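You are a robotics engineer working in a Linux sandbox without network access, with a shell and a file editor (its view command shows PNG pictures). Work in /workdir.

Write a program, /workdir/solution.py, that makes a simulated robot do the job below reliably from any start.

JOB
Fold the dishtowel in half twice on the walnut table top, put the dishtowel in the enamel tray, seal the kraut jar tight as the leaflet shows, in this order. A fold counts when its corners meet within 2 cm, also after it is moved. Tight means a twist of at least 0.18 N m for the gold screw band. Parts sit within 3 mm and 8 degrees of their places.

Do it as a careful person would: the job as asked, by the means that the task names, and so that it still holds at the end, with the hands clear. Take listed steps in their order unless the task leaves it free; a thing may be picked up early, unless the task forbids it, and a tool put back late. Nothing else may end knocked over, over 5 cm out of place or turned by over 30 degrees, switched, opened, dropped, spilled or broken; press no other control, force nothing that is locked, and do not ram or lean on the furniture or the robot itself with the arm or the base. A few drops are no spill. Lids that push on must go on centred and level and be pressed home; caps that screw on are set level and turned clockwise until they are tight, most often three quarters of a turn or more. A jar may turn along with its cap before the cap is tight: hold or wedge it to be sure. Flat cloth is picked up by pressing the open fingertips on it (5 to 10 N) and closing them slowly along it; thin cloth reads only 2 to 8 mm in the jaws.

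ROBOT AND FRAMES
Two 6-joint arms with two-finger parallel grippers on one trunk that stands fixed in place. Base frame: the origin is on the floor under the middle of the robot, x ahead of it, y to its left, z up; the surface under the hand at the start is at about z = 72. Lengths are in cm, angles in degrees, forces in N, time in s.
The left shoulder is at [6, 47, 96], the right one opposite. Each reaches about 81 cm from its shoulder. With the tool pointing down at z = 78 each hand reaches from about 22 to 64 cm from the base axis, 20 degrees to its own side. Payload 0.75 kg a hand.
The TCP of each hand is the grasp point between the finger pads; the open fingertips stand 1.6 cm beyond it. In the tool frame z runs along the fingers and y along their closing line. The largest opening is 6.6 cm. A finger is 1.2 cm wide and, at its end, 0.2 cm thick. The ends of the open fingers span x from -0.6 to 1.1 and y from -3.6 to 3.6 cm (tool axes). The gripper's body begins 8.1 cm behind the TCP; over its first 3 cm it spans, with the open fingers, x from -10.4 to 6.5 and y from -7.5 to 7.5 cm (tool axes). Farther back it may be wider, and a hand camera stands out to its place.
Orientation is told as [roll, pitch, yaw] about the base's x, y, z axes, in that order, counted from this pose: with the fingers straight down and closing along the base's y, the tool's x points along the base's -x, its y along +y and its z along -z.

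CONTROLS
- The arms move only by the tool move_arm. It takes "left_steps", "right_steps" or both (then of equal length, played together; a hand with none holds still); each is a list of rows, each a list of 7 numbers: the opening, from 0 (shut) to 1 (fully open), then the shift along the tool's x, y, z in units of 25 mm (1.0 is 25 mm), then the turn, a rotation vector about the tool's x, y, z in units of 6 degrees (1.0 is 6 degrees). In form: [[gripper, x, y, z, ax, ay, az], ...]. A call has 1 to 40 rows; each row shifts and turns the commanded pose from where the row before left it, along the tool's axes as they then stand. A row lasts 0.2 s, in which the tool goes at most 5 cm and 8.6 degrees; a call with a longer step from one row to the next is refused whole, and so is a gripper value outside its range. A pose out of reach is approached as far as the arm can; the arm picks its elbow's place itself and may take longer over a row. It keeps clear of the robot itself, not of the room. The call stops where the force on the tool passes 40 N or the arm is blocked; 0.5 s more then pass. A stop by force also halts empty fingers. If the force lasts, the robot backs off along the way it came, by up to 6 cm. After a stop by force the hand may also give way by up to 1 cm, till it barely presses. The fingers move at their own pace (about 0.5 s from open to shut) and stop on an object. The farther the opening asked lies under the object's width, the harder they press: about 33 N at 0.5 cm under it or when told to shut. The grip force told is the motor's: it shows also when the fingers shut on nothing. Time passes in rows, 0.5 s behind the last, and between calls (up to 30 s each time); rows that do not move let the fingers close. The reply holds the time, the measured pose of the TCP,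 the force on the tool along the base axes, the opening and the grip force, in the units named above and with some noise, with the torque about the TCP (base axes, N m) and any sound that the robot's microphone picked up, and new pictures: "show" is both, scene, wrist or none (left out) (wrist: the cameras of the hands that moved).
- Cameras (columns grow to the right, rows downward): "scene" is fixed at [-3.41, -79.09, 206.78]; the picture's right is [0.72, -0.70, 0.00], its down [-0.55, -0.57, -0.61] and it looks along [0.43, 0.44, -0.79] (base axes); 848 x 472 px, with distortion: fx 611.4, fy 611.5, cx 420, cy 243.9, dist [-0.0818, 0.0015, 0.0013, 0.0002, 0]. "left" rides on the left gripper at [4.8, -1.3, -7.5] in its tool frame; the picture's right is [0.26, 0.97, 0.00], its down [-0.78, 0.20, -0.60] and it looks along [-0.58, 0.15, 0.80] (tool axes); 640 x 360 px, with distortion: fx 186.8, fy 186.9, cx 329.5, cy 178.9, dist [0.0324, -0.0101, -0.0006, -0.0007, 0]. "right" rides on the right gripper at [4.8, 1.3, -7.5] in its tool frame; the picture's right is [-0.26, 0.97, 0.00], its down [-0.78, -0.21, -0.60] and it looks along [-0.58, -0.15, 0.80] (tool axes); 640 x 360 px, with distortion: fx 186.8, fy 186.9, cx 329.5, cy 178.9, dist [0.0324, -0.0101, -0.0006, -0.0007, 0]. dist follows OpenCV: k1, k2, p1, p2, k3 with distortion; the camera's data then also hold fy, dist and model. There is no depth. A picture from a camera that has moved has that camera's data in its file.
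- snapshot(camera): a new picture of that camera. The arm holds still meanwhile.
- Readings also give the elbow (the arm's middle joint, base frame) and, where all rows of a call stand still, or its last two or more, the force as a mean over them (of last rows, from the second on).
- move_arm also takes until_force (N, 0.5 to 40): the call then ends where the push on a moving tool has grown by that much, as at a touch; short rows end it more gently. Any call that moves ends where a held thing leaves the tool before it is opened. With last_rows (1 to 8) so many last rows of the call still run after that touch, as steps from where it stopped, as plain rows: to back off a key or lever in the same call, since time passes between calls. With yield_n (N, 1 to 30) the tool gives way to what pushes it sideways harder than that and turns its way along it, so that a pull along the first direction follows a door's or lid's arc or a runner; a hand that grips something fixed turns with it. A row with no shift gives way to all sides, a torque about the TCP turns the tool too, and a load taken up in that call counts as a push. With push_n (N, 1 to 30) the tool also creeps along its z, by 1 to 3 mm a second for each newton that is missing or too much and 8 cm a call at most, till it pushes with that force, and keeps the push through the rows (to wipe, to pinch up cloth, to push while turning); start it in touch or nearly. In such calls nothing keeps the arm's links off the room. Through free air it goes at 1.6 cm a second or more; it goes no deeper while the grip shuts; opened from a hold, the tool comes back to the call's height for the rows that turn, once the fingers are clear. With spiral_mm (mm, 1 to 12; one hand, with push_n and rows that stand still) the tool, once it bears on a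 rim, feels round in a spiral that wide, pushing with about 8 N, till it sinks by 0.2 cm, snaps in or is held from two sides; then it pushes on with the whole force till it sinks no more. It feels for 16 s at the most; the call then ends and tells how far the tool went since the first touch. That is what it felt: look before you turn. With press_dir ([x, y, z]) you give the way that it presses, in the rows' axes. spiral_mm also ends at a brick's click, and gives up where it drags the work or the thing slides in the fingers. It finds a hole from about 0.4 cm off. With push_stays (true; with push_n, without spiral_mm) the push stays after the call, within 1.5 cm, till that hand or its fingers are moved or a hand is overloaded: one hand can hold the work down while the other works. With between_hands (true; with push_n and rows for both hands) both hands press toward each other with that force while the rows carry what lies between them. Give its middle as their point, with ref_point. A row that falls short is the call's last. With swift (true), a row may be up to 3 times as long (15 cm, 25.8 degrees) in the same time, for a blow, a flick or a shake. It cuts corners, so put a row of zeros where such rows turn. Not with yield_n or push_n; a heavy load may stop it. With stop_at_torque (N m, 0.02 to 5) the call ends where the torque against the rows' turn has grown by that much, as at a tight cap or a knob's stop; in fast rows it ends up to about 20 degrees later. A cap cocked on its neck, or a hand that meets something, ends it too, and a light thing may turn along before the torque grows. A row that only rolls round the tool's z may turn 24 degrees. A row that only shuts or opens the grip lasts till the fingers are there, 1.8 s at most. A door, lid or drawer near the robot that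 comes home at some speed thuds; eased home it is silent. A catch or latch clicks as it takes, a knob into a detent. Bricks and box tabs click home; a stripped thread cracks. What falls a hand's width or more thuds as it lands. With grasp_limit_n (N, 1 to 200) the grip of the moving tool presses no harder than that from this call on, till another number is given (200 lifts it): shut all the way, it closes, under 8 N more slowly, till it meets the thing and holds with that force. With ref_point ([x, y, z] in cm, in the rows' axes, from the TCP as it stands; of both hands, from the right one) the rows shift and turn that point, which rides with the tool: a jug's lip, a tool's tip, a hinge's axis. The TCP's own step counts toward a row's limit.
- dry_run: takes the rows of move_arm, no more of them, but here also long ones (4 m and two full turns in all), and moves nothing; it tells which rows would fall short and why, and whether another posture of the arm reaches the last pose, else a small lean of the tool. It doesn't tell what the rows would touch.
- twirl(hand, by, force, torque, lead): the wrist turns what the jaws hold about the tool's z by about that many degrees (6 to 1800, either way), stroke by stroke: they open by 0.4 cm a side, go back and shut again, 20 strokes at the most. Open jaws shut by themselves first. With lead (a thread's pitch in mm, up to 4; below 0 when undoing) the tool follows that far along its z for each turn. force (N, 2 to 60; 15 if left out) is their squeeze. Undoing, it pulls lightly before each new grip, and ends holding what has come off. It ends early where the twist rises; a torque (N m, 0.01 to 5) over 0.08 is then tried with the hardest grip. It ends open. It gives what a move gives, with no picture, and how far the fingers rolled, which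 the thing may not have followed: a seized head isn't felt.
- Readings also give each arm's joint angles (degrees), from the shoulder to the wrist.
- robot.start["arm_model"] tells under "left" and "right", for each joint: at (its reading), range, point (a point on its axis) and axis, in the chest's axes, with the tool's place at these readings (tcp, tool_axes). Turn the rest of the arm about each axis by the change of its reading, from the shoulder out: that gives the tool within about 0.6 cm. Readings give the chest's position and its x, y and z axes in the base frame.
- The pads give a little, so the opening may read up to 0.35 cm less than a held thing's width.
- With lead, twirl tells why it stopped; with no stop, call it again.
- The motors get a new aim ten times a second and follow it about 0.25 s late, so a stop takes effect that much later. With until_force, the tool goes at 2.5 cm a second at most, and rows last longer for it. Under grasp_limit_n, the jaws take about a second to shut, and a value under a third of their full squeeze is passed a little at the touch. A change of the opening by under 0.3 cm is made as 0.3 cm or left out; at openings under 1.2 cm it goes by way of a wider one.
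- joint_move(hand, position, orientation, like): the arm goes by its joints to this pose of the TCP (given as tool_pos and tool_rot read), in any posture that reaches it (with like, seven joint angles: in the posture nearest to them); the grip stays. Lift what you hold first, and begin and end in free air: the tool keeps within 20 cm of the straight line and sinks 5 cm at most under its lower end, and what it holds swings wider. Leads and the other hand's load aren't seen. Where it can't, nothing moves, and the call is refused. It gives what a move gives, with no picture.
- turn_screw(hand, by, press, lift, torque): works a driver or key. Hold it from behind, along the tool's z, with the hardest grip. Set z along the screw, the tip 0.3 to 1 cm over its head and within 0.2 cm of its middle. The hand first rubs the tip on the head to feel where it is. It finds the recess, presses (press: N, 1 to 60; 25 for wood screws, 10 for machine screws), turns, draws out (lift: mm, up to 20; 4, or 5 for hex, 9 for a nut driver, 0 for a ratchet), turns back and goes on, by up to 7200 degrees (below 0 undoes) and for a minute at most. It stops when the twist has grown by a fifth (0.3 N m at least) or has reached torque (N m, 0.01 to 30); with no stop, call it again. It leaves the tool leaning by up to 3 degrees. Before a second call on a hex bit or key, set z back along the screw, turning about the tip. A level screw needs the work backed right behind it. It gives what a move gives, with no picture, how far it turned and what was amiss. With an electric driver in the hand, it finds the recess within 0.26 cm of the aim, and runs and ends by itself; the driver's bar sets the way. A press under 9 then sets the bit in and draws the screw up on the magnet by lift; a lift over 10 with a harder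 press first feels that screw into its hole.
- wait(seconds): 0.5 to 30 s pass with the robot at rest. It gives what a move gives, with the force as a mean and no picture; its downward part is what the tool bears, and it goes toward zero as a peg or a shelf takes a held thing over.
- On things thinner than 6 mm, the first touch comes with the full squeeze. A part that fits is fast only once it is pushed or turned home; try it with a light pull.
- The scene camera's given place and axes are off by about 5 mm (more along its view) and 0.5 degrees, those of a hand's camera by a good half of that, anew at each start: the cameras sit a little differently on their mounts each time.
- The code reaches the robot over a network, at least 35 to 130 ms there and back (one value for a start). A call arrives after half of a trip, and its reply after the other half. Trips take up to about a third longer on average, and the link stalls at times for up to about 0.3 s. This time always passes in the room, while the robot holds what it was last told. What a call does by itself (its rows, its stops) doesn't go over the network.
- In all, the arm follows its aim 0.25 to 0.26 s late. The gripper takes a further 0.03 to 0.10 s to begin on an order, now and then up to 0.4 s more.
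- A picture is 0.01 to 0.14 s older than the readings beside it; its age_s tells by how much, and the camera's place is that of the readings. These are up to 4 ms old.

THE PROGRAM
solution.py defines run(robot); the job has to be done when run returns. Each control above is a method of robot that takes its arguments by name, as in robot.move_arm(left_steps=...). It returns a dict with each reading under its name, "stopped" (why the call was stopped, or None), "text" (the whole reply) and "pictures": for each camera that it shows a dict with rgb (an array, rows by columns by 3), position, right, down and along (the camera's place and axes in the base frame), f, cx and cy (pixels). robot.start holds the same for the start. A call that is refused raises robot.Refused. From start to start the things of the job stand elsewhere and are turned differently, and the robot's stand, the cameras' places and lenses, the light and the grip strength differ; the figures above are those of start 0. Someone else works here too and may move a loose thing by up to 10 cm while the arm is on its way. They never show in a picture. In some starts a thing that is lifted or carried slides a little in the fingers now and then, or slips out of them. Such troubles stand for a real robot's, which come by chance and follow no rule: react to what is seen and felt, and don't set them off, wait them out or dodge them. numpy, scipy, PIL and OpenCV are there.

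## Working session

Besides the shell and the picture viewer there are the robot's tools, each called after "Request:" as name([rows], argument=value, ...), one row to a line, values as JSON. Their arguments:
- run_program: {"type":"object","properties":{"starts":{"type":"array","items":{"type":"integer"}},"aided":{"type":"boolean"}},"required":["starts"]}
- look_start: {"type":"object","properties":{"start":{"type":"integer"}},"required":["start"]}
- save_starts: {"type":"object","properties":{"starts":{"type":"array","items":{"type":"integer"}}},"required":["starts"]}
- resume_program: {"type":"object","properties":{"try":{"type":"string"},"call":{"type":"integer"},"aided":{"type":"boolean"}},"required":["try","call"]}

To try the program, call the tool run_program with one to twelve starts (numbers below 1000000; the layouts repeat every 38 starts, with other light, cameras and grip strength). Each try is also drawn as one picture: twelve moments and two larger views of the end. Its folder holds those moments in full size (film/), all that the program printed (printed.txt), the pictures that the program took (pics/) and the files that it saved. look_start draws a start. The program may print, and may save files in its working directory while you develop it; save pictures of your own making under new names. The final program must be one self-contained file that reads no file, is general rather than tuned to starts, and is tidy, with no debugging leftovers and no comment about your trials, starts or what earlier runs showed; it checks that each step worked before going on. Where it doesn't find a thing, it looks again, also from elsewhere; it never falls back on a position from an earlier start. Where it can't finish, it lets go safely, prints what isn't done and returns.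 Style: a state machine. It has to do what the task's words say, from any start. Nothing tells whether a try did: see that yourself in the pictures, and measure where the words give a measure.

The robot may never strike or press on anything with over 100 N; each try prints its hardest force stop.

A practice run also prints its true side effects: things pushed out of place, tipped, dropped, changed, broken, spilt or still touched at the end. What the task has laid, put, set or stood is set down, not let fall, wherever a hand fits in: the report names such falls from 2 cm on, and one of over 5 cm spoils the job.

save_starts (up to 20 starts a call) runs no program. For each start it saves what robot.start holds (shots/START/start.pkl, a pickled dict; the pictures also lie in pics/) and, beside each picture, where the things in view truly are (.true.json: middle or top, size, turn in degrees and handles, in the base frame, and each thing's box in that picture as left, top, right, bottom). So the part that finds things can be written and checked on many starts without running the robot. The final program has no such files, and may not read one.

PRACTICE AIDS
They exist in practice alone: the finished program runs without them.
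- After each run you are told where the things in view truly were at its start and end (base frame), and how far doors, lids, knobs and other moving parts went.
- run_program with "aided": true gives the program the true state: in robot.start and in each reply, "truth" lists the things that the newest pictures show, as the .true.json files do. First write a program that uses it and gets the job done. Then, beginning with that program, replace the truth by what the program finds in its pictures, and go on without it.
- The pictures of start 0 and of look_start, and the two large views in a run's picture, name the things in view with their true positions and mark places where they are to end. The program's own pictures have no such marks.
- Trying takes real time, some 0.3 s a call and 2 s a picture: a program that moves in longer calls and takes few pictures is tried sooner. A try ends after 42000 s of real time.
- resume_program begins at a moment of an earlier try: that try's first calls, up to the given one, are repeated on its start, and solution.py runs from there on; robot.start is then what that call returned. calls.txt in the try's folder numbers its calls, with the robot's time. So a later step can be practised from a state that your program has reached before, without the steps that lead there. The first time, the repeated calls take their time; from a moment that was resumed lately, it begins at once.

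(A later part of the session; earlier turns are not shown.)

Request:
run_program(starts=[0,2,3,4,5,6,7,8,11,13,14,15], aided=true)

```text
start 0: the program ran to its end; ended at 60 s after 23 calls; force stops 0; side effects: none; picture: runs/027_start0/film.png
truly, at the start (base frame, cm): dishtowel middle [50.9, -5.1, 72.1], its own corners [[35.7, 15.8, 72.1], [35.7, -24.4, 72.1], [65.5, -25.4, 72.1], [65.4, 14.9, 72.1]], 100% lying open; walnut table top top [64.0, -3.0, 72.0], turned -90.0 degrees; enamel tray top [62.4, -41.7, 72.4], turned -114.0 degrees; kraut jar middle [67.7, 20.4, 77.7], turned 87.0 degrees; stoneware pickle weight middle [48.4, 36.5, 73.0], turned -60.0 degrees; orange jar gasket middle [68.4, 36.6, 74.4], turned -96.0 degrees; white airlock lid middle [50.7, 22.9, 73.0], turned -70.0 degrees; black rubber bung middle [50.1, 29.0, 72.9], turned 98.0 degrees; clear airlock chamber middle [40.1, 34.4, 74.5], turned 155.0 degrees; green airlock bell middle [57.9, 23.4, 73.5], turned -62.0 degrees; gold screw band middle [53.5, 51.2, 72.9], turned 62.0 degrees; red airlock cap middle [41.9, 31.6, 72.8], turned -80.0 degrees
truly, at the end (base frame, cm): dishtowel middle [38.8, -5.0, 72.2], its own corners [[44.8, 16.2, 72.1], [45.6, -24.0, 72.1], [45.7, -25.1, 72.3], [45.5, 14.7, 72.2]], 53% lying open; walnut table top top [64.0, -3.0, 72.0], turned -90.0 degrees; enamel tray top [62.4, -41.7, 72.4], turned -114.0 degrees; kraut jar middle [67.7, 20.4, 77.7], turned 87.0 degrees; stoneware pickle weight middle [48.4, 36.5, 73.0], turned -60.0 degrees; orange jar gasket middle [68.4, 36.6, 74.4], turned -96.0 degrees; white airlock lid middle [50.7, 22.9, 73.0], turned -70.0 degrees; black rubber bung middle [50.1, 29.0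, 72.9], turned 98.0 degrees; clear airlock chamber middle [40.1, 34.4, 74.5], turned 155.0 degrees; green airlock bell middle [57.9, 23.4, 73.5], turned -62.0 degrees; red airlock cap middle [41.9, 31.6, 72.8], turned -80.0 degrees; airlock parts board middle [62.5, 37.3, 73.5], turned -96.0 degrees
(rig,[L]); pinch(rig,{R:(p,A0)},6.3,12,.4); log('O width',R.width,hull4().tolist()); K=cframe(u,-UP).T@A0; d=toward(dd); s=1; hh=23.; inc0=cycles[0][0]
                   ~~~~~^^^^^^^^^^^^^^^^^^^^^^^^^^
  File "solution.py", line 1655, in pinch
    raise Trouble('missed')
<run_path>.Trouble: missed

start 2: the program ran to its end; ended at 146 s after 47 calls; force stops 0; side effects: none; picture: runs/027_start2/film.png
truly, at the start (base frame, cm): dishtowel middle [43.9, -9.4, 72.1], its own corners [[29.8, 12.3, 72.1], [27.8, -27.9, 72.1], [57.4, -30.4, 72.1], [59.4, 9.8, 72.1]], 100% lying open; walnut table top top [59.0, -8.0, 72.0], turned -90.0 degrees; enamel tray top [50.6, -46.4, 72.4], turned -73.0 degrees; kraut jar middle [61.9, 19.6, 77.7], turned -152.0 degrees; stoneware pickle weight middle [36.6, 20.6, 73.0], turned -141.0 degrees; orange jar gasket middle [62.1, 35.1, 74.4], turned -114.0 degrees; white airlock lid middle [34.6, 28.0, 73.0], turned 180.0 degrees; black rubber bung middle [44.6, 16.0, 72.9], turned -178.0 degrees; clear airlock chamber middle [61.9, 41.9, 74.5], turned 108.0 degrees; green airlock bell middle [39.9, 37.5, 73.5], turned 55.0 degrees; gold screw band middle [45.7, 24.5, 72.9], turned -113.0 degrees; red airlock cap middle [29.9, 17.8, 72.8], turned -28.0 degrees; airlock parts board middle [56.7, 37.5, 73.5], turned -114.0 degrees
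truly, at the end (base frame, cm): dishtowel middle [38.7, -5.6, 73.0], its own corners [[39.0, 5.7, 74.7], [42.7, 5.1, 72.1], [51.2, -1.2, 72.2], [43.5, -1.4, 72.4]], 31% lying open; walnut table top top [59.0, -8.0, 72.0], turned -90.0 degrees; enamel tray top [50.6, -46.4, 72.4], turned -73.0 degrees; kraut jar middle [61.9, 19.6, 77.7], turned -152.0 degrees; stoneware pickle weight middle [36.6, 20.6, 73.0], turned -141.0 degrees; orange jar gasket middle [62.1, 35.1, 74.4], turned -114.0 degrees; white airlock lid middle [34.6, 28.0, 73.0], turned 180.0 degrees; black rubber bung middle [44.6, 16.0, 72.9], turned -178.0 degrees; clear airlock chamber middle [61.9, 41.9, 74.5], turned 108.0 degrees; green airlock bell middle [39.9, 37.5, 73.5], turned 55.0 degrees; gold screw band middle [45.7, 24.5, 72.9], turned -113.0 degrees; red airlock cap middle [29.9, 17.8, 72.8], turned -28.0 degrees; airlock parts board middle [56.7, 37.5, 73.5], turned -114.0 degrees; kraut jar leaflet middle [81.4, 5.7, 85.3], turned -93.0 degrees

start 3: the program ran to its end; ended at 154 s after 49 calls; force stops 0; side effects: none; picture: runs/027_start3/film.png
truly, at the start (base frame, cm): dishtowel middle [45.9, -0.1, 72.1], its own corners [[30.7, 20.8, 72.1], [30.7, -19.4, 72.1], [60.5, -20.4, 72.1], [60.4, 19.9, 72.1]], 100% lying open; walnut table top top [59.0, 2.0, 72.0], turned -90.0 degrees; enamel tray top [50.7, -34.0, 72.4], turned -96.0 degrees; kraut jar middle [51.0, 30.5, 77.7], turned 166.0 degrees; stoneware pickle weight middle [61.9, 26.5, 73.0], turned 3.0 degrees; orange jar gasket middle [57.7, 45.5, 74.4], turned -96.0 degrees; white airlock lid middle [37.8, 30.6, 73.0], turned 128.0 degrees; black rubber bung middle [65.6, 43.7,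 72.9], turned 84.0 degrees; clear airlock chamber middle [51.9, 51.9, 74.5], turned 129.0 degrees; green airlock bell middle [69.7, 31.0, 73.5], turned -70.0 degrees; gold screw band middle [33.9, 46.8, 72.9], turned -153.0 degrees; red airlock cap middle [29.0, 31.0, 72.8], turned -39.0 degrees; airlock parts board middle [51.7, 46.2, 73.5], turned -96.0 degrees; enamel tray middle [50.7, -34.0, 73.2], turned -96.0 degrees
truly, at the end (base frame, cm): dishtowel middle [38.1, -9.7, 73.2], its own corners [[46.0, 2.4, 72.2], [43.2, -6.3, 72.1], [49.7, -8.6, 72.1], [48.3, -3.9, 72.1]], 29% lying open; walnut table top top [59.0, 2.0, 72.0], turned -90.0 degrees; enamel tray top [50.7, -34.0, 72.4], turned -96.0 degrees; kraut jar middle [51.0, 30.5, 77.7], turned 166.0 degrees; stoneware pickle weight middle [61.9, 26.5, 73.0], turned 3.0 degrees; orange jar gasket middle [57.7, 45.5, 74.4], turned -96.0 degrees; white airlock lid middle [37.8, 30.6, 73.0], turned 128.0 degrees; black rubber bung middle [65.6, 43.7, 72.9], turned 84.0 degrees; clear airlock chamber middle [51.9, 51.9, 74.5], turned 129.0 degrees; green airlock bell middle [69.7, 31.0, 73.5], turned -70.0 degrees; gold screw band middle [33.9, 46.8, 72.9], turned -153.0 degrees; red airlock cap middle [29.0, 31.0, 72.8], turned -39.0 degrees; enamel tray middle [50.7, -34.0, 73.2], turned -96.0 degrees; kraut jar leaflet middle [77.6, 4.2, 85.3], turned -92.0 degrees; airlock parts board middle [51.7, 46.2, 73.5], turned -96.0 degrees

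start 4: the program ran to its end; ended at 130 s after 47 calls; force stops 0; side effects: none; picture: runs/027_start4/film.png
truly, at the start (base frame, cm): dishtowel middle [45.9, -0.1, 72.1], its own corners [[30.7, 20.8, 72.1], [30.7, -19.4, 72.1], [60.5, -20.4, 72.1], [60.4, 19.9, 72.1]], 100% lying open; walnut table top top [59.0, 2.0, 72.0], turned -90.0 degrees; enamel tray top [53.2, -38.2, 72.4], turned -89.0 degrees; kraut jar middle [56.6, 25.5, 77.7], turned -81.0 degrees; stoneware pickle weight middle [52.5, 33.8, 73.0], turned -3.0 degrees; orange jar gasket middle [54.8, 43.5, 74.4], turned -103.0 degrees; white airlock lid middle [45.5, 31.3, 73.0], turned -146.0 degrees; black rubber bung middle [62.1, 48.4, 72.9], turned -80.0 degrees; clear airlock chamber middle [25.9, 31.7, 74.5], turned 35.0 degrees; green airlock bell middle [66.7, 26.1, 73.5], turned 24.0 degrees; gold screw band middle [35.3, 25.6, 72.9], turned -27.0 degrees; red airlock cap middle [34.6, 40.8, 72.8], turned 49.0 degrees; airlock parts board middle [49.0, 44.8, 73.5], turned -103.0 degrees
truly, at the end (base frame, cm): dishtowel middle [43.2, -6.3, 72.9], its own corners [[47.8, 3.3, 73.6], [49.4, 1.5, 72.2], [51.2, -0.1, 72.2], [48.3, 3.4, 73.5]], 26% lying open; walnut table top top [59.0, 2.0, 72.0], turned -90.0 degrees; enamel tray top [53.2, -38.2, 72.4], turned -89.0 degrees; kraut jar middle [56.6, 25.5, 77.7], turned -81.0 degrees; stoneware pickle weight middle [52.5, 33.8, 73.0], turned -3.0 degrees; orange jar gasket middle [54.8, 43.5, 74.4], turned -103.0 degrees; white airlock lid middle [45.5, 31.3, 73.0], turned -146.0 degrees; black rubber bung middle [62.1, 48.4, 72.9], turned -80.0 degrees; clear airlock chamber middle [25.9, 31.7, 74.5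], turned 35.0 degrees; green airlock bell middle [66.7, 26.1, 73.5], turned 24.0 degrees; gold screw band middle [35.3, 25.6, 72.9], turned -27.0 degrees; red airlock cap middle [34.6, 40.8, 72.8], turned 49.0 degrees; kraut jar leaflet middle [78.2, -3.0, 85.3], turned -98.0 degrees; enamel tray middle [53.2, -38.2, 73.2], turned -89.0 degrees; airlock parts board middle [49.0, 44.8, 73.5], turned -103.0 degrees

start 5: the program ran to its end; ended at 133 s after 47 calls; force stops 0; side effects: none; picture: runs/027_start5/film.png
truly, at the start (base frame, cm): dishtowel middle [44.2, -0.2, 72.1], its own corners [[28.0, 20.0, 72.1], [29.8, -20.1, 72.1], [59.5, -19.8, 72.1], [57.7, 20.4, 72.1]], 100% lying open; walnut table top top [59.0, 2.0, 72.0], turned -90.0 degrees; kraut jar middle [52.9, 33.0, 77.7], turned -90.0 degrees; stoneware pickle weight middle [45.3, 54.7, 73.0], turned -55.0 degrees; orange jar gasket middle [56.5, 43.0, 74.4], turned -90.0 degrees; white airlock lid middle [66.5, 47.4, 73.0], turned -114.0 degrees; black rubber bung middle [51.9, 49.0, 72.9], turned -23.0 degrees; clear airlock chamber middle [37.5, 26.7, 74.5], turned 41.0 degrees; green airlock bell middle [72.1, 30.7, 73.5], turned 37.0 degrees; gold screw band middle [28.6, 36.0, 72.9], turned 167.0 degrees; red airlock cap middle [40.9, 24.5, 72.8], turned 122.0 degrees; airlock parts board middle [50.5, 43.0, 73.5], turned -90.0 degrees; kraut jar leaflet middle [75.6, -0.2, 85.3], turned -83.0 degrees
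truly, at the end (base frame, cm): dishtowel middle [38.7, -7.2, 72.9], its own corners [[43.5, 2.7, 75.3], [43.8, 1.2, 72.3], [49.3, -1.1, 72.1], [43.7, 0.6, 75.5]], 27% lying open; walnut table top top [59.0, 2.0, 72.0], turned -90.0 degrees; enamel tray top [56.0, -38.0, 72.4], turned -95.0 degrees; kraut jar middle [52.9, 33.0, 77.7], turned -90.0 degrees; stoneware pickle weight middle [45.3, 54.7, 73.0], turned -55.0 degrees; orange jar gasket middle [56.5, 43.0, 74.4], turned -90.0 degrees; white airlock lid middle [66.5, 47.4, 73.0], turned -114.0 degrees; black rubber bung middle [51.9, 49.0, 72.9], turned -23.0 degrees; clear airlock chamber middle [37.5, 26.7, 74.5], turned 41.0 degrees; green airlock bell middle [72.1, 30.7, 73.5], turned 37.0 degrees; gold screw band middle [28.6, 36.0, 72.9], turned 167.0 degrees; red airlock cap middle [40.9, 24.5, 72.8], turned 122.0 degrees; kraut jar leaflet middle [75.6, -0.2, 85.3], turned -83.0 degrees; airlock parts board middle [50.5, 43.0, 73.5], turned -90.0 degrees; enamel tray middle [56.0, -38.0, 73.2], turned -95.0 degrees

start 6: the program ran to its end; ended at 60 s after 24 calls; force stops 0; side effects: none; picture: runs/027_start6/film.png
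truly, at the start (base frame, cm): dishtowel middle [46.9, -5.9, 72.1], its own corners [[30.7, 14.3, 72.1], [32.5, -25.8, 72.1], [62.2, -25.6, 72.1], [60.4, 14.6, 72.1]], 100% lying open; walnut table top top [59.0, -3.0, 72.0], turned -90.0 degrees; enamel tray top [43.9, -43.5, 72.4], turned -79.0 degrees; kraut jar middle [60.3, 21.4, 77.7], turned -77.0 degrees; stoneware pickle weight middle [38.5, 21.3, 73.0], turned -180.0 degrees; orange jar gasket middle [56.0, 38.3, 74.4], turned -87.0 degrees; white airlock lid middle [49.0, 20.5, 73.0], turned -34.0 degrees; black rubber bung middle [44.9, 28.9, 72.9], turned 150.0 degrees; clear airlock chamber middle [33.4, 28.0, 74.5], turned -162.0 degrees; green airlock bell middle [51.1, 46.0, 73.5], turned 124.0 degrees; gold screw band middle [31.7, 35.8, 72.9], turned 151.0 degrees; red airlock cap middle [64.4, 34.2, 72.8], turned 137.0 degrees; airlock parts board middle [50.0, 38.0, 73.5], turned -87.0 degrees
truly, at the end (base frame, cm): dishtowel middle [36.8, -6.1, 72.2], its own corners [[43.0, 15.0, 72.1], [43.5, -25.2, 72.1], [43.5, -26.5, 72.2], [43.8, 13.5, 72.3]], 54% lying open; walnut table top top [59.0, -3.0, 72.0], turned -90.0 degrees; enamel tray top [43.9, -43.5, 72.4], turned -79.0 degrees; kraut jar middle [60.3, 21.4, 77.7], turned -77.0 degrees; stoneware pickle weight middle [38.5, 21.3, 73.0], turned -180.0 degrees; orange jar gasket middle [56.0, 38.3, 74.4], turned -87.0 degrees; white airlock lid middle [49.0, 20.5, 73.0], turned -34.0 degrees; black rubber bung middle [44.9, 28.9, 72.9], turned 150.0 degrees; green airlock bell middle [51.1, 46.0, 73.5], turned 124.0 degrees; gold screw band middle [31.7, 35.8, 72.9], turned 151.0 degrees; red airlock cap middle [64.4, 34.2, 72.8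], turned 137.0 degrees; airlock parts board middle [50.0, 38.0, 73.5], turned -87.0 degrees; enamel tray middle [43.9, -43.5, 73.2], turned -79.0 degrees
(rig,[L]); pinch(rig,{R:(p,A0)},6.3,12,.4); log('O width',R.width,hull4().tolist()); K=cframe(u,-UP).T@A0; d=toward(dd); s=1; hh=23.; inc0=cycles[0][0]
                   ~~~~~^^^^^^^^^^^^^^^^^^^^^^^^^^
  File "solution.py", line 1655, in pinch
    raise Trouble('missed')
<run_path>.Trouble: missed

start 7: the program ran to its end; ended at 53 s after 26 calls; force stops 0; side effects: none; picture: runs/027_start7/film.png
truly, at the start (base frame, cm): dishtowel middle [43.4, 0.2, 72.1], its own corners [[28.6, 21.4, 72.1], [27.9, -18.8, 72.1], [57.6, -20.4, 72.1], [58.2, 19.9, 72.1]], 100% lying open; walnut table top top [59.0, 2.0, 72.0], turned -90.0 degrees; enamel tray top [50.2, -39.2, 72.4], turned -117.0 degrees; kraut jar middle [49.4, 30.0, 77.7], turned -2.0 degrees; stoneware pickle weight middle [69.2, 40.2, 73.0], turned -7.0 degrees; orange jar gasket middle [56.4, 45.1, 74.4], turned -78.0 degrees; white airlock lid middle [38.8, 27.2, 73.0], turned -108.0 degrees; black rubber bung middle [53.3, 35.7, 73.1], turned 38.0 degrees; clear airlock chamber middle [31.0, 42.7, 74.5], turned 58.0 degrees; green airlock bell middle [27.3, 33.3, 73.5], turned 139.0 degrees; gold screw band middle [28.1, 26.1, 72.9], turned -152.0 degrees; red airlock cap middle [67.7, 29.9, 72.8], turned 64.0 degrees; airlock parts board middle [50.5, 43.9, 73.5], turned -78.0 degrees; enamel tray middle [50.2, -39.2, 73.2], turned -117.0 degrees
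truly, at the end (base frame, cm): dishtowel middle [36.8, -2.9, 72.2], its own corners [[43.5, 17.9, 72.1], [43.2, -22.1, 72.1], [43.3, -23.2, 72.3], [43.7, 16.6, 72.2]], 52% lying open; walnut table top top [59.0, 2.0, 72.0], turned -90.0 degrees; enamel tray top [50.2, -39.2, 72.4], turned -117.0 degrees; kraut jar middle [49.4, 30.0, 77.7], turned -2.0 degrees; stoneware pickle weight middle [69.2, 40.2, 73.0], turned -7.0 degrees; orange jar gasket middle [56.4, 45.1, 74.4], turned -78.0 degrees; white airlock lid middle [38.8, 27.2, 73.0], turned -108.0 degrees; clear airlock chamber middle [31.0, 42.7, 74.5], turned 58.0 degrees; green airlock bell middle [27.3, 33.3, 73.5], turned 139.0 degrees; gold screw band middle [28.1, 26.1, 72.9], turned -152.0 degrees; red airlock cap middle [67.7, 29.9, 72.8], turned 64.0 degrees; airlock parts board middle [50.5, 43.9, 73.5], turned -78.0 degrees; enamel tray middle [50.2, -39.2, 73.2], turned -117.0 degrees
(rig,[L]); pinch(rig,{R:(p,A0)},6.3,12,.4); log('O width',R.width,hull4().tolist()); K=cframe(u,-UP).T@A0; d=toward(dd); s=1; hh=23.; inc0=cycles[0][0]
                   ~~~~~^^^^^^^^^^^^^^^^^^^^^^^^^^
  File "solution.py", line 1655, in pinch
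    raise Trouble('missed')
<run_path>.Trouble: missed

start 8: the program ran to its end; ended at 141 s after 48 calls; force stops 0; side effects: none; picture: runs/027_start8/film.png
truly, at the start (base frame, cm): dishtowel middle [49.3, -11.0, 72.1], its own corners [[34.2, 10.0, 72.1], [34.0, -30.2, 72.1], [63.7, -31.4, 72.1], [63.9, 8.9, 72.1]], 100% lying open; walnut table top top [59.0, -8.0, 72.0], turned -90.0 degrees; enamel tray top [54.5, -47.2, 72.4], turned -83.0 degrees; kraut jar middle [61.6, 20.3, 77.7], turned -163.0 degrees; stoneware pickle weight middle [46.2, 12.3, 73.0], turned 179.0 degrees; orange jar gasket middle [55.8, 32.6, 74.4], turned -105.0 degrees; white airlock lid middle [42.7, 21.4, 73.0], turned 8.0 degrees; black rubber bung middle [63.4, 37.8, 72.9], turned -95.0 degrees; clear airlock chamber middle [50.7, 22.5, 74.5], turned -55.0 degrees; green airlock bell middle [37.1, 28.3, 73.5], turned 4.0 degrees; gold screw band middle [31.1, 16.8, 72.9], turned 168.0 degrees; red airlock cap middle [28.7, 33.8, 72.8], turned 116.0 degrees; airlock parts board middle [50.0, 34.1, 73.5], turned -105.0 degrees
truly, at the end (base frame, cm): dishtowel middle [39.0, -8.2, 73.2], its own corners [[38.3, 1.6, 72.1], [47.4, 1.0, 72.4], [47.2, -0.1, 72.1], [44.9, -0.5, 74.0]], 27% lying open; walnut table top top [59.0, -8.0, 72.0], turned -90.0 degrees; enamel tray top [54.5, -47.2, 72.4], turned -83.0 degrees; kraut jar middle [61.6, 20.3, 77.7], turned -163.0 degrees; stoneware pickle weight middle [46.2, 12.3, 73.0], turned 179.0 degrees; orange jar gasket middle [55.8, 32.6, 74.4], turned -105.0 degrees; white airlock lid middle [42.7, 21.4, 73.0], turned 8.0 degrees; black rubber bung middle [63.4, 37.8, 72.9], turned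 -95.0 degrees; clear airlock chamber middle [50.7, 22.5, 74.5], turned -55.0 degrees; green airlock bell middle [37.1, 28.3, 73.5], turned 4.0 degrees; gold screw band middle [31.1, 16.8, 72.9], turned 168.0 degrees; red airlock cap middle [28.7, 33.8, 72.8], turned 116.0 degrees; airlock parts board middle [50.0, 34.1, 73.5], turned -105.0 degrees; kraut jar leaflet middle [81.4, -7.8, 85.3], turned -87.0 degrees

start 11: the program ran to its end; ended at 61 s after 25 calls; force stops 0; side effects: none; picture: runs/027_start11/film.png
truly, at the start (base frame, cm): dishtowel middle [40.9, -5.1, 72.1], its own corners [[25.7, 15.8, 72.1], [25.7, -24.4, 72.1], [55.5, -25.4, 72.1], [55.4, 14.9, 72.1]], 100% lying open; walnut table top top [54.0, -3.0, 72.0], turned -90.0 degrees; enamel tray top [53.4, -42.0, 72.4], turned -64.0 degrees; kraut jar middle [50.2, 23.0, 77.7], turned -82.0 degrees; stoneware pickle weight middle [34.5, 34.6, 73.0], turned -134.0 degrees; orange jar gasket middle [59.2, 39.2, 74.4], turned -124.0 degrees; white airlock lid middle [30.5, 24.7, 73.0], turned 24.0 degrees; black rubber bung middle [32.7, 16.5, 72.9], turned 171.0 degrees; clear airlock chamber middle [44.3, 17.7, 73.6], turned 1.0 degrees; green airlock bell middle [60.6, 24.2, 73.5], turned -45.0 degrees; gold screw band middle [36.4, 43.7, 72.9], turned 162.0 degrees; red airlock cap middle [37.3, 21.2, 72.8], turned 2.0 degrees; kraut jar leaflet middle [74.2, -0.6, 85.3], turned -94.0 degrees; airlock parts board middle [54.3, 42.5, 73.5], turned -124.0 degrees
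truly, at the end (base frame, cm): dishtowel middle [36.7, -5.1, 72.2], its own corners [[43.0, 15.8, 72.1], [43.1, -24.1, 72.1], [42.9, -25.4, 72.2], [42.8, 14.5, 72.3]], 52% lying open; walnut table top top [54.0, -3.0, 72.0], turned -90.0 degrees; enamel tray top [53.4, -42.0, 72.4], turned -64.0 degrees; kraut jar middle [50.2, 23.0, 77.7], turned -82.0 degrees; stoneware pickle weight middle [34.5, 34.6, 73.0], turned -134.0 degrees; orange jar gasket middle [59.2, 39.2, 74.4], turned -124.0 degrees; white airlock lid middle [30.5, 24.7, 73.0], turned 24.0 degrees; black rubber bung middle [32.7, 16.4, 73.0], turned 171.0 degrees; clear airlock chamber middle [44.3, 17.7, 73.6], turned 1.0 degrees; green airlock bell middle [60.6, 24.2, 73.5], turned -45.0 degrees; gold screw band middle [36.4, 43.7, 72.9], turned 162.0 degrees; red airlock cap middle [37.3, 21.2, 72.8], turned 2.0 degrees; airlock parts board middle [54.3, 42.5, 73.5], turned -124.0 degrees; kraut jar leaflet middle [74.2, -0.6, 85.3], turned -94.0 degrees; enamel tray middle [53.4, -42.0, 73.2], turned -64.0 degrees
(rig,[L]); pinch(rig,{R:(p,A0)},6.3,12,.4); log('O width',R.width,hull4().tolist()); K=cframe(u,-UP).T@A0; d=toward(dd); s=1; hh=23.; inc0=cycles[0][0]
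                   ~~~~~^^^^^^^^^^^^^^^^^^^^^^^^^^
  File "solution.py", line 1655, in pinch
    raise Trouble('missed')
<run_path>.Trouble: missed

start 13: the program ran to its end; ended at 55 s after 22 calls; force stops 0; side effects: none; picture: runs/027_start13/film.png
truly, at the start (base frame, cm): dishtowel middle [41.0, -5.1, 72.1], its own corners [[25.7, 15.8, 72.1], [25.8, -24.4, 72.1], [55.5, -25.4, 72.1], [55.4, 14.9, 72.1]], 100% lying open; walnut table top top [54.0, -3.0, 72.0], turned -90.0 degrees; kraut jar middle [50.3, 21.0, 77.7], turned -96.0 degrees; stoneware pickle weight middle [53.9, 29.7, 73.0], turned -98.0 degrees; orange jar gasket middle [62.3, 44.4, 74.4], turned -69.0 degrees; white airlock lid middle [38.5, 21.5, 73.0], turned -90.0 degrees; black rubber bung middle [42.5, 16.4, 72.9], turned 11.0 degrees; clear airlock chamber middle [36.3, 45.3, 74.5], turned -61.0 degrees; green airlock bell middle [23.6, 38.3, 73.5], turned -63.0 degrees; gold screw band middle [28.8, 21.1, 72.9], turned -162.0 degrees; red airlock cap middle [37.4, 34.6, 72.8], turned -117.0 degrees; airlock parts board middle [56.7, 42.3, 73.5], turned -69.0 degrees
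truly, at the end (base frame, cm): dishtowel middle [36.6, -5.2, 72.2], its own corners [[43.0, 15.7, 72.1], [43.1, -24.2, 72.1], [43.2, -25.4, 72.3], [43.2, 14.3, 72.2]], 53% lying open; walnut table top top [54.0, -3.0, 72.0], turned -90.0 degrees; kraut jar middle [50.3, 21.0, 77.7], turned -96.0 degrees; stoneware pickle weight middle [53.9, 29.7, 73.0], turned -98.0 degrees; orange jar gasket middle [62.3, 44.4, 74.4], turned -69.0 degrees; white airlock lid middle [38.5, 21.5, 73.0], turned -90.0 degrees; black rubber bung middle [42.5, 16.4, 72.9], turned 11.0 degrees; clear airlock chamber middle [36.3, 45.3, 74.5], turned -61.0 degrees; green airlock bell middle [23.6, 38.3, 73.5], turned -63.0 degrees; gold screw band middle [28.8, 21.1, 72.9], turned -162.0 degrees; red airlock cap middle [37.4, 34.6, 72.8], turned -117.0 degrees; airlock parts board middle [56.7, 42.3, 73.5], turned -69.0 degrees; enamel tray middle [46.4, -44.2, 73.2], turned -101.0 degrees
(rig,[L]); pinch(rig,{R:(p,A0)},6.3,12,.4); log('O width',R.width,hull4().tolist()); K=cframe(u,-UP).T@A0; d=toward(dd); s=1; hh=23.; inc0=cycles[0][0]
                   ~~~~~^^^^^^^^^^^^^^^^^^^^^^^^^^
  File "solution.py", line 1655, in pinch
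    raise Trouble('missed')
<run_path>.Trouble: missed

start 14: the program ran to its end; ended at 152 s after 52 calls; force stops 0; side effects: none; picture: runs/027_start14/film.png
truly, at the start (base frame, cm): dishtowel middle [47.4, -1.5, 72.1], its own corners [[32.1, 19.4, 72.1], [32.1, -20.8, 72.1], [61.8, -21.8, 72.1], [61.8, 18.4, 72.1]], 100% lying open; walnut table top top [59.0, 2.0, 72.0], turned -90.0 degrees; enamel tray top [54.0, -38.2, 72.4], turned -117.0 degrees; kraut jar middle [50.1, 29.1, 77.7], turned -71.0 degrees; stoneware pickle weight middle [67.7, 33.8, 73.0], turned -110.0 degrees; orange jar gasket middle [56.5, 43.0, 74.4], turned -90.0 degrees; white airlock lid middle [60.8, 32.5, 73.0], turned 98.0 degrees; black rubber bung middle [62.9, 40.4, 72.9], turned -159.0 degrees; clear airlock chamber middle [26.3, 29.6, 74.5], turned 118.0 degrees; green airlock bell middle [36.7, 33.7, 73.5], turned 156.0 degrees; gold screw band middle [55.5, 55.7, 72.9], turned -122.0 degrees; red airlock cap middle [37.7, 24.5, 72.8], turned -49.0 degrees; airlock parts board middle [50.5, 43.0, 73.5], turned -90.0 degrees
truly, at the end (base frame, cm): dishtowel middle [39.1, -5.4, 73.2], its own corners [[45.9, 3.4, 72.1], [40.7, 3.8, 72.1], [49.3, -0.9, 72.2], [44.8, 3.6, 73.1]], 23% lying open; walnut table top top [59.0, 2.0, 72.0], turned -90.0 degrees; enamel tray top [54.0, -38.2, 72.4], turned -117.0 degrees; kraut jar middle [50.1, 29.1, 77.7], turned -71.0 degrees; stoneware pickle weight middle [67.7, 33.8, 73.0], turned -110.0 degrees; orange jar gasket middle [56.5, 43.0, 74.4], turned -90.0 degrees; white airlock lid middle [60.8, 32.5, 73.0], turned 98.0 degrees; black rubber bung middle [62.9, 40.4, 72.9], turned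 -159.0 degrees; clear airlock chamber middle [26.3, 29.6, 74.5], turned 118.0 degrees; green airlock bell middle [36.7, 33.7, 73.5], turned 156.0 degrees; gold screw band middle [55.5, 55.7, 72.9], turned -122.0 degrees; red airlock cap middle [37.7, 24.5, 72.8], turned -49.0 degrees; enamel tray middle [54.0, -38.2, 73.2], turned -117.0 degrees; airlock parts board middle [50.5, 43.0, 73.5], turned -90.0 degrees; kraut jar leaflet middle [79.4, 4.9, 85.3], turned -91.0 degrees

start 15: the program ran to its end; ended at 118 s after 42 calls; force stops 0; side effects: kraut towel is still touched; picture: runs/027_start15/film.png
truly, at the start (base frame, cm): dishtowel middle [50.9, -10.1, 72.1], its own corners [[35.7, 10.8, 72.1], [35.7, -29.4, 72.1], [65.5, -30.4, 72.1], [65.4, 9.9, 72.1]], 100% lying open; walnut table top top [64.0, -8.0, 72.0], turned -90.0 degrees; kraut jar middle [58.4, 14.9, 77.7], turned -96.0 degrees; stoneware pickle weight middle [68.4, 18.2, 73.0], turned -1.0 degrees; orange jar gasket middle [65.5, 30.7, 74.4], turned -113.0 degrees; white airlock lid middle [47.4, 13.7, 73.0], turned -90.0 degrees; black rubber bung middle [42.7, 19.4, 72.9], turned -32.0 degrees; clear airlock chamber middle [44.6, 40.5, 74.5], turned -42.0 degrees; green airlock bell middle [42.4, 41.9, 73.5], turned -42.0 degrees; gold screw band middle [33.1, 17.5, 72.9], turned -79.0 degrees; red airlock cap middle [40.1, 28.9, 72.8], turned -58.0 degrees
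truly, at the end (base frame, cm): dishtowel middle [40.8, -10.6, 72.9], its own corners [[47.9, -1.2, 72.1], [43.7, -1.2, 72.2], [46.2, -1.6, 72.2], [52.6, -5.1, 72.3]], 29% lying open; walnut table top top [64.0, -8.0, 72.0], turned -90.0 degrees; enamel tray top [50.7, -44.6, 72.4], turned -82.0 degrees; kraut jar middle [58.4, 14.9, 77.7], turned -96.0 degrees; stoneware pickle weight middle [68.4, 18.2, 73.0], turned -1.0 degrees; orange jar gasket middle [65.5, 30.7, 74.4], turned -113.0 degrees; white airlock lid middle [47.4, 13.7, 73.0], turned -90.0 degrees; black rubber bung middle [42.7, 19.4, 72.9], turned -32.0 degrees; clear airlock chamber middle [44.6, 40.5, 74.5], turned -42.0 degrees; green airlock bell middle [42.4, 41.9, 73.5], turned -42.0 degrees; gold screw band middle [33.1, 17.5, 72.9], turned -79.0 degrees; red airlock cap middle [40.1, 28.9, 72.8], turned -58.0 degrees; enamel tray middle [50.7, -44.6, 73.2], turned -82.0 degrees; airlock parts board middle [59.9, 33.1, 73.5], turned -113.0 degrees
^^^^^^^^^^^^^^^^^^^^^^^^^^^^^^^^^^^^^^^^^^^^^^^^^^^^^^^^^^^^^^^^^^^^^^^^^^^^^^^^^^^^^^^^^^^^^^^^^^^^
  File "solution.py", line 643, in move
    raise Trouble("a move was cut short: " + self.stopped)
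<run_path>.Trouble: a move was cut short: right hand out of reach, approached as far as the arm can
```

```bash
cd /workdir; for s in 2 3 4 5 8 14 15; do echo "== $s"; grep -E "^\[1 t0|O width|HANG|REL|width|STOP|missed" runs/027_start$s/log.txt | cut -c1-190 | sed 's/^\[[0-9]* t[0-9]*\] //; s/ z \[.*//'; done
```

```text
== 2
(1.6, 28, [(37, 2, 25, 0), (37, 2, 25, 1), (25, 2, 25, 0), (37, 0, 25, 0)], 'K', 5) 24.5
O width 0.33 [[24.0, 4.3, 73.7], [27.3, -26.7, 73.2], [41.8, -28.8, 72.2], [36.4, 10.5, 72.1]]
lifted HANG c0(w-2.7,d-2.3,z-19.3) c3(w-0.3,d-3.5,z-19.5) c1(w+0.3,d-0.1,z-22.2) c2(w+4.2,d+1.6,z-23.0) max 8.7
cycle 0 (37, 2, 25, 0) HANG c0(w-4.3,d-2.5,z-19.2) c3(w-0.1,d-5.3,z-19.1) c1(w-2.0,d-2.0,z-22.2) c2(w+2.3,d-1.0,z-23.3) max 8.0
laid REL c0(+1.8,-6.3) c3(+0.7,-0.7) c1(+0.3,-3.3) c2(-0.3,+3.3) max 9.8
cycle 1 (37, 2, 25, 1) HANG c0(w-5.9,d-1.0,z-19.2) c3(w-0.8,d-6.4,z-19.2) c1(w-3.0,d-1.1,z-21.3) c2(w+2.5,d-2.5,z-23.7) max 9.6
laid REL c0(+1.9,-7.1) c3(+0.1,+0.1) c1(+0.3,-3.7) c2(-0.3,+3.7) max 11.0
cycle 2 (25, 2, 25, 0) HANG c0(w-5.4,d-1.4,z-19.2) c3(w+1.6,d-6.3,z-18.9) c1(w-2.5,d-1.4,z-20.8) c2(w+3.8,d-1.7,z-23.1) max 10.0
laid REL c0(+1.4,-7.8) c3(-1.4,+0.6) c1(+1.4,-3.5) c2(-1.4,+3.5) max 11.7
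cycle 3 (37, 0, 25, 0) HANG c0(w-6.4,d+0.0,z-18.8) c3(w-0.4,d-6.1,z-18.9) c1(w-3.0,d-1.5,z-21.5) c2(w+3.2,d-1.5,z-23.2) max 10.7
laid REL c0(+0.3,-7.8) c3(-0.9,+0.4) c1(+1.7,-3.9) c2(-1.7,+3.9) max 11.9
released REL c0(+0.3,-7.8) c3(-0.9,+0.5) c1(+1.7,-3.9) c2(-1.7,+3.9) max 11.9
corner width 0.36
pinched REL c0(+1.0,-6.6) c3(-0.3,-1.4) c1(+1.5,-4.2) c2(-1.5,+4.2) max 11.3
up7 REL c0(-0.2,-7.1) c3(-2.9,-2.8) c1(+1.0,-5.5) c2(-1.0,+5.5) max 14.7
down REL c0(+2.5,-8.4) c3(-3.8,-2.9) c1(+2.5,-4.7) c2(-2.5,+4.7) max 14.2
== 3
(2.3, 28, [(37, 2, 25, 0), (37, 2, 25, 1), (25, 2, 25, 0), (37, 0, 25, 0)], 'C', 2.2) 24.5
O width 0.22 [[25.2, 12.7, 72.2], [27.1, -18.7, 73.7], [41.3, -21.5, 72.3], [39.2, 17.3, 72.1]]
lifted HANG c0(w-1.3,d-2.9,z-21.9) c3(w-0.3,d-4.0,z-19.9) c1(w-1.4,d+1.3,z-21.4) c2(w+5.1,d+0.5,z-20.2) max 7.4
cycle 0 (37, 2, 25, 0) HANG c0(w-2.5,d-3.7,z-21.4) c3(w-1.8,d-5.0,z-19.3) c1(w-1.3,d+1.3,z-21.5) c2(w+5.0,d+0.7,z-20.3) max 9.0
laid REL c0(+5.6,+0.3) c3(+3.1,+0.7) c1(+3.7,-4.2) c2(-3.7,+4.2) max 11.3
cycle 1 (37, 2, 25, 1) HANG c0(w-3.0,d-4.1,z-22.1) c3(w-1.6,d-4.5,z-20.1) c1(w-2.5,d+2.5,z-20.9) c2(w+4.5,d-1.9,z-21.3) max 8.3
laid REL c0(+5.5,+1.2) c3(+2.5,+2.0) c1(+0.4,-4.5) c2(-0.4,+4.5) max 9.0
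cycle 2 (25, 2, 25, 0) HANG c0(w-1.8,d-4.5,z-22.5) c3(w+1.6,d-4.6,z-20.2) c1(w-1.0,d+2.4,z-19.8) c2(w+5.9,d-2.9,z-20.4) max 8.7
laid REL c0(+6.5,+1.5) c3(+2.6,+3.1) c1(+0.4,-4.4) c2(-0.4,+4.4) max 8.8
cycle 3 (37, 0, 25, 0) HANG c0(w-2.6,d-3.9,z-21.6) c3(w-1.4,d-4.7,z-19.5) c1(w-0.1,d+2.6,z-19.0) c2(w+6.1,d-1.0,z-20.7) max 9.2
laid REL c0(+7.0,-0.7) c3(+4.2,-0.1) c1(-0.4,-4.4) c2(+0.4,+4.4) max 8.8
released REL c0(+7.0,-0.6) c3(+4.3,-0.0) c1(-0.3,-4.4) c2(+0.3,+4.4) max 8.8
C width 0.3
taken REL c0(+7.9,-1.4) c3(+4.7,-0.8) c1(+0.3,-4.4) c2(-0.3,+4.4) max 10.0
C HANG c0(w-2.1,d-2.1,z-21.6) c3(w+1.9,d-4.9,z-18.0) c1(w+2.5,d+0.7,z-17.0) c2(w+6.6,d-3.7,z-17.3) max 9.8
C laid REL c0(+9.6,-1.9) c3(+3.6,+1.1) c1(+0.7,-3.3) c2(-0.7,+3.3) max 11.5
C released REL c0(+9.7,-1.9) c3(+3.8,+1.3) c1(+0.7,-3.4) c2(-0.7,+3.4) max 11.6
== 4
(1.3, 25, [(37, 2, 25, 0), (37, 2, 25, 1), (25, 2, 25, 0), (37, 0, 25, 0)], 'K', 2.6) 24.5
O width 0.21 [[27.5, 14.2, 72.4], [26.7, -20.5, 72.5], [41.2, -23.3, 72.2], [41.9, 17.2, 72.1]]
lifted HANG c0(w-0.1,d-0.1,z-23.4) c3(w+0.5,d-0.3,z-22.7) c1(w+1.3,d+0.8,z-22.1) c2(w+2.2,d+1.2,z-23.0) max 2.7
cycle 0 (37, 2, 25, 0) HANG c0(w-1.7,d-2.3,z-22.9) c3(w-0.8,d-2.7,z-22.5) c1(w+0.0,d-1.4,z-22.4) c2(w+1.2,d-1.1,z-23.4) max 3.2
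laid REL c0(+2.2,-1.2) c3(+2.0,-0.4) c1(+0.2,-0.7) c2(-0.2,+0.7) max 3.1
cycle 1 (37, 2, 25, 1) HANG c0(w-1.5,d-1.8,z-23.1) c3(w-1.1,d-2.6,z-22.7) c1(w+0.2,d-2.1,z-22.7) c2(w+2.3,d-2.0,z-23.6) max 3.8
laid REL c0(+2.4,-1.5) c3(+2.1,-0.7) c1(+0.4,-1.0) c2(-0.4,+1.0) max 3.7
cycle 2 (25, 2, 25, 0) HANG c0(w-0.4,d-2.7,z-22.8) c3(w+0.1,d-3.6,z-22.3) c1(w+1.6,d-2.6,z-22.3) c2(w+4.1,d-1.6,z-23.1) max 4.7
laid REL c0(+2.6,-1.9) c3(+2.2,-0.9) c1(+0.7,-1.2) c2(-0.7,+1.2) max 4.5
cycle 3 (37, 0, 25, 0) HANG c0(w-1.3,d-1.9,z-23.2) c3(w-0.4,d-2.6,z-22.8) c1(w+0.4,d-1.8,z-22.7) c2(w+3.6,d-1.4,z-23.6) max 4.9
laid REL c0(+2.7,-1.9) c3(+2.0,-0.4) c1(+0.9,-1.4) c2(-0.9,+1.4) max 4.8
released REL c0(+2.7,-1.9) c3(+2.1,-0.5) c1(+0.9,-1.4) c2(-0.9,+1.4) max 4.8
corner width 0.42
pinched REL c0(+1.5,-3.2) c3(+0.8,-3.0) c1(+0.1,-1.0) c2(-0.1,+1.0) max 4.8
up7 REL c0(-0.4,-5.0) c3(-1.1,-4.8) c1(+0.5,-1.0) c2(-0.5,+1.0) max 9.8
down REL c0(+2.2,-2.9) c3(+2.4,-2.4) c1(+0.7,-1.0) c2(-0.7,+1.0) max 5.0
== 5
(2.3, 28, [(22, 2, 25, 0), (22, 2, 25, 1), (37, 2, 25, 0), (52, 2, 25, 0)], 'K', 2.6) 24.5
O width 0.32 [[26.8, 13.0, 72.7], [26.9, -19.9, 72.1], [41.4, -22.3, 72.2], [40.8, 17.1, 72.1]]
lifted HANG c0(w+0.2,d-2.3,z-22.1) c3(w+2.1,d-2.0,z-20.1) c1(w+1.6,d+0.1,z-21.3) c2(w+4.3,d+1.4,z-21.6) max 5.5
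cycle 0 (22, 2, 25, 0) HANG c0(w-1.0,d-3.6,z-21.9) c3(w+1.1,d-4.1,z-19.7) c1(w+0.9,d-3.2,z-21.3) c2(w+2.6,d-2.5,z-22.2) max 3.8
laid REL c0(+2.1,-1.3) c3(-0.6,+1.2) c1(+0.5,-1.0) c2(-0.5,+1.0) max 3.7
cycle 1 (22, 2, 25, 1) HANG c0(w-1.3,d-3.7,z-21.7) c3(w+2.1,d-4.3,z-20.1) c1(w+1.1,d-3.9,z-21.6) c2(w+2.8,d-2.9,z-22.6) max 4.2
laid REL c0(+1.9,-2.3) c3(-0.8,+1.3) c1(+0.4,-1.0) c2(-0.4,+1.0) max 4.5
cycle 2 (37, 2, 25, 0) HANG c0(w-3.5,d-0.8,z-21.6) c3(w-0.8,d-3.3,z-20.1) c1(w-1.8,d-2.2,z-21.5) c2(w+0.9,d-2.8,z-22.6) max 4.9
laid REL c0(+2.0,-3.2) c3(+0.0,+0.0) c1(+0.5,-1.7) c2(-0.5,+1.7) max 5.5
cycle 3 (52, 2, 25, 0) HANG c0(w-3.7,d+1.3,z-20.4) c3(w-1.8,d-1.3,z-19.0) c1(w-1.6,d+1.3,z-20.7) c2(w+1.0,d-0.9,z-22.2) max 5.5
laid REL c0(+2.2,-2.9) c3(+0.2,-2.0) c1(+0.5,-1.8) c2(-0.5,+1.8) max 5.5
released REL c0(+2.2,-2.9) c3(+0.2,-2.0) c1(+0.5,-1.8) c2(-0.5,+1.8) max 5.5
corner width 0.64
pinched REL c0(+0.7,-4.8) c3(-0.3,-4.3) c1(+1.1,-3.5) c2(-1.1,+3.5) max 9.4
up7 REL c0(-0.1,-5.6) c3(-1.1,-5.1) c1(+0.3,-4.3) c2(-0.3,+4.3) max 14.0
down REL c0(+2.2,-3.4) c3(+0.1,-2.9) c1(+0.7,-2.9) c2(-0.7,+2.9) max 7.6
== 8
(3.5, 30, [(37, 2, 25, 0), (37, 2, 25, 1), (25, 2, 25, 0), (37, 0, 25, 0)], 'C', 2.2) 24.5
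O width 0.32 [[25.1, 6.0, 72.3], [25.8, -27.0, 72.1], [40.3, -29.2, 72.1], [38.9, 8.9, 72.1]]
lifted HANG c0(w-7.3,d-0.1,z-20.3) c3(w-1.2,d-2.3,z-20.9) c1(w-1.0,d-1.4,z-21.7) c2(w+4.3,d+4.9,z-21.7) max 12.7
cycle 0 (37, 2, 25, 0) HANG c0(w-6.4,d+0.8,z-20.0) c3(w-3.3,d-4.3,z-20.4) c1(w-1.2,d-4.1,z-21.3) c2(w+2.3,d-1.0,z-22.6) max 9.2
laid REL c0(+2.0,-9.5) c3(+1.4,-0.1) c1(+1.2,-0.4) c2(-1.2,+0.4) max 10.6
cycle 1 (37, 2, 25, 1) HANG c0(w-6.7,d+1.5,z-19.9) c3(w-1.7,d-5.4,z-20.2) c1(w-0.8,d-3.8,z-21.6) c2(w+0.4,d+0.1,z-22.4) max 8.5
laid REL c0(+2.5,-10.9) c3(+1.5,+0.4) c1(+1.4,-0.4) c2(-1.4,+0.4) max 12.1
cycle 2 (25, 2, 25, 0) HANG c0(w-6.3,d+0.0,z-20.0) c3(w-0.6,d-6.0,z-20.1) c1(w+0.4,d-4.6,z-21.1) c2(w+2.3,d-0.8,z-22.1) max 8.9
laid REL c0(+6.2,-7.6) c3(+1.1,+0.6) c1(+1.4,-0.2) c2(-1.4,+0.2) max 10.9
cycle 3 (37, 0, 25, 0) HANG c0(w-7.4,d+2.2,z-19.5) c3(w-2.0,d-5.1,z-20.0) c1(w-1.3,d-3.5,z-21.3) c2(w+2.7,d-0.8,z-22.2) max 10.8
laid REL c0(+6.6,-7.8) c3(+1.7,+0.8) c1(+2.1,-0.4) c2(-2.1,+0.4) max 12.0
released REL c0(+6.6,-7.6) c3(+1.6,+0.8) c1(+2.1,-0.4) c2(-2.1,+0.4) max 11.8
C width 0.32
taken REL c0(+5.1,-8.2) c3(+1.0,-1.2) c1(+1.7,-0.6) c2(-1.7,+0.6) max 11.1
C HANG c0(w-4.1,d-1.2,z-18.6) c3(w+1.2,d-4.6,z-17.6) c1(w+2.9,d-4.2,z-22.4) c2(w+3.3,d-1.6,z-23.8) max 9.0
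C laid REL c0(-0.1,-9.0) c3(-1.4,-2.3) c1(+0.5,-0.1) c2(-0.5,+0.1) max 9.1
C released REL c0(-0.2,-9.1) c3(-1.3,-2.2) c1(+0.6,+0.0) c2(-0.6,-0.0) max 9.1
== 14
(2.3, 28, [(48, 2, 25, 1), (48, 2, 25, 0), (37, 2, 25, 1), (37, 2, 25, 0)], 'K', 5) 24.5
O width 0.25 [[25.0, 12.7, 72.3], [26.3, -19.6, 73.4], [40.5, -22.9, 72.3], [38.9, 17.8, 72.1]]
lifted HANG c0(w-3.5,d-4.1,z-21.2) c3(w-3.1,d-4.4,z-18.8) c1(w+0.6,d+0.5,z-21.5) c2(w+2.4,d+2.0,z-21.6) max 8.9
cycle 0 (48, 2, 25, 1) HANG c0(w-3.5,d-4.1,z-20.3) c3(w-3.7,d-4.5,z-18.1) c1(w+0.1,d-2.5,z-21.0) c2(w+2.3,d-2.6,z-21.4) max 7.1
laid REL c0(+2.2,-1.2) c3(+1.6,-2.0) c1(+1.1,-1.6) c2(-1.1,+1.6) max 5.0
cycle 1 (48, 2, 25, 0) HANG c0(w-3.4,d-4.0,z-19.2) c3(w-4.6,d-4.5,z-17.7) c1(w-3.8,d-0.9,z-21.0) c2(w+1.6,d-2.4,z-21.9) max 7.8
laid REL c0(+1.0,+1.5) c3(+1.0,+1.1) c1(+1.3,-3.1) c2(-1.3,+3.1) max 6.7
cycle 2 (37, 2, 25, 1) HANG c0(w-1.8,d-6.0,z-19.5) c3(w-3.2,d-5.9,z-18.0) c1(w-3.7,d-3.1,z-21.1) c2(w+2.9,d-1.5,z-21.9) max 8.5
laid REL c0(+1.1,+0.6) c3(+0.8,-0.0) c1(+1.8,-3.4) c2(-1.8,+3.4) max 7.7
cycle 3 (37, 2, 25, 0) HANG c0(w-1.9,d-5.3,z-19.4) c3(w-3.4,d-5.7,z-17.6) c1(w-4.7,d-1.6,z-20.8) c2(w+2.4,d-1.3,z-21.7) max 8.3
laid REL c0(+0.8,+0.7) c3(+0.9,-0.2) c1(+2.1,-4.4) c2(-2.1,+4.4) max 9.7
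released REL c0(+0.9,+0.8) c3(+1.0,-0.3) c1(+2.1,-4.4) c2(-2.1,+4.4) max 9.7
   STOP stopped in row 3 (right hand): the held thing left the tool; the commanded pose is now the measured one
corner width 0.97
pinched REL c0(+1.0,-0.5) c3(+1.1,-1.4) c1(+0.6,-4.4) c2(-0.6,+4.4) max 8.9
up7 REL c0(+0.2,-1.0) c3(+0.3,-1.9) c1(-0.2,-4.6) c2(+0.2,+4.6) max 10.8
down REL c0(+2.1,+0.6) c3(+2.1,-0.5) c1(+1.7,-4.6) c2(-1.7,+4.6) max 9.8
== 15
(2.3, 30, [(37, 2, 25, 0), (37, 2, 25, 1), (25, 2, 25, 0), (37, 0, 25, 0)], 'C', 1.7) 29.5
O width 0.23 [[25.7, 6.3, 70.6], [27.6, -25.3, 72.1], [41.9, -28.6, 72.1], [40.9, 10.5, 72.1]]
lifted HANG c0(w+0.1,d-0.8,z-25.2) c3(w+4.5,d-0.7,z-24.5) c1(w-3.3,d-1.5,z-20.4) c2(w-1.5,d-1.2,z-22.1) max 8.8
cycle 0 (37, 2, 25, 0) HANG c0(w+0.3,d-2.3,z-24.6) c3(w+5.7,d-0.7,z-24.2) c1(w-2.3,d-1.9,z-20.2) c2(w-1.1,d-2.1,z-21.9) max 9.0
laid REL c0(+0.3,+2.9) c3(-5.5,+6.3) c1(+0.2,-1.6) c2(-0.2,+1.6) max 9.8
cycle 1 (37, 2, 25, 1) HANG c0(w+0.8,d-1.7,z-24.6) c3(w+7.0,d-1.2,z-24.1) c1(w-2.1,d-1.6,z-20.7) c2(w-0.4,d-2.0,z-22.4) max 9.7
laid REL c0(+0.9,+3.5) c3(-4.5,+9.0) c1(+0.0,-1.5) c2(-0.0,+1.5) max 11.4
cycle 2 (25, 2, 25, 0) HANG c0(w-0.3,d-1.2,z-23.5) c3(w+4.7,d-2.2,z-22.1) c1(w-1.8,d-2.6,z-20.4) c2(w-0.8,d-2.3,z-22.2) max 6.7
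laid REL c0(+0.7,+1.8) c3(-3.0,+7.2) c1(-0.3,-0.8) c2(+0.3,+0.8) max 8.4
cycle 3 (37, 0, 25, 0) HANG c0(w+0.1,d-1.0,z-23.7) c3(w+4.3,d-2.8,z-22.2) c1(w-3.2,d-2.0,z-20.1) c2(w-1.4,d-2.0,z-21.9) max 7.8
laid REL c0(+0.4,+2.6) c3(-2.9,+7.9) c1(+0.0,-1.2) c2(-0.0,+1.2) max 9.6
released REL c0(+0.4,+2.6) c3(-2.8,+7.9) c1(+0.0,-1.2) c2(-0.0,+1.2) max 9.5
C width 0.23
taken REL c0(+0.6,+2.8) c3(-2.6,+8.1) c1(+0.0,-1.2) c2(-0.0,+1.2) max 9.6
```

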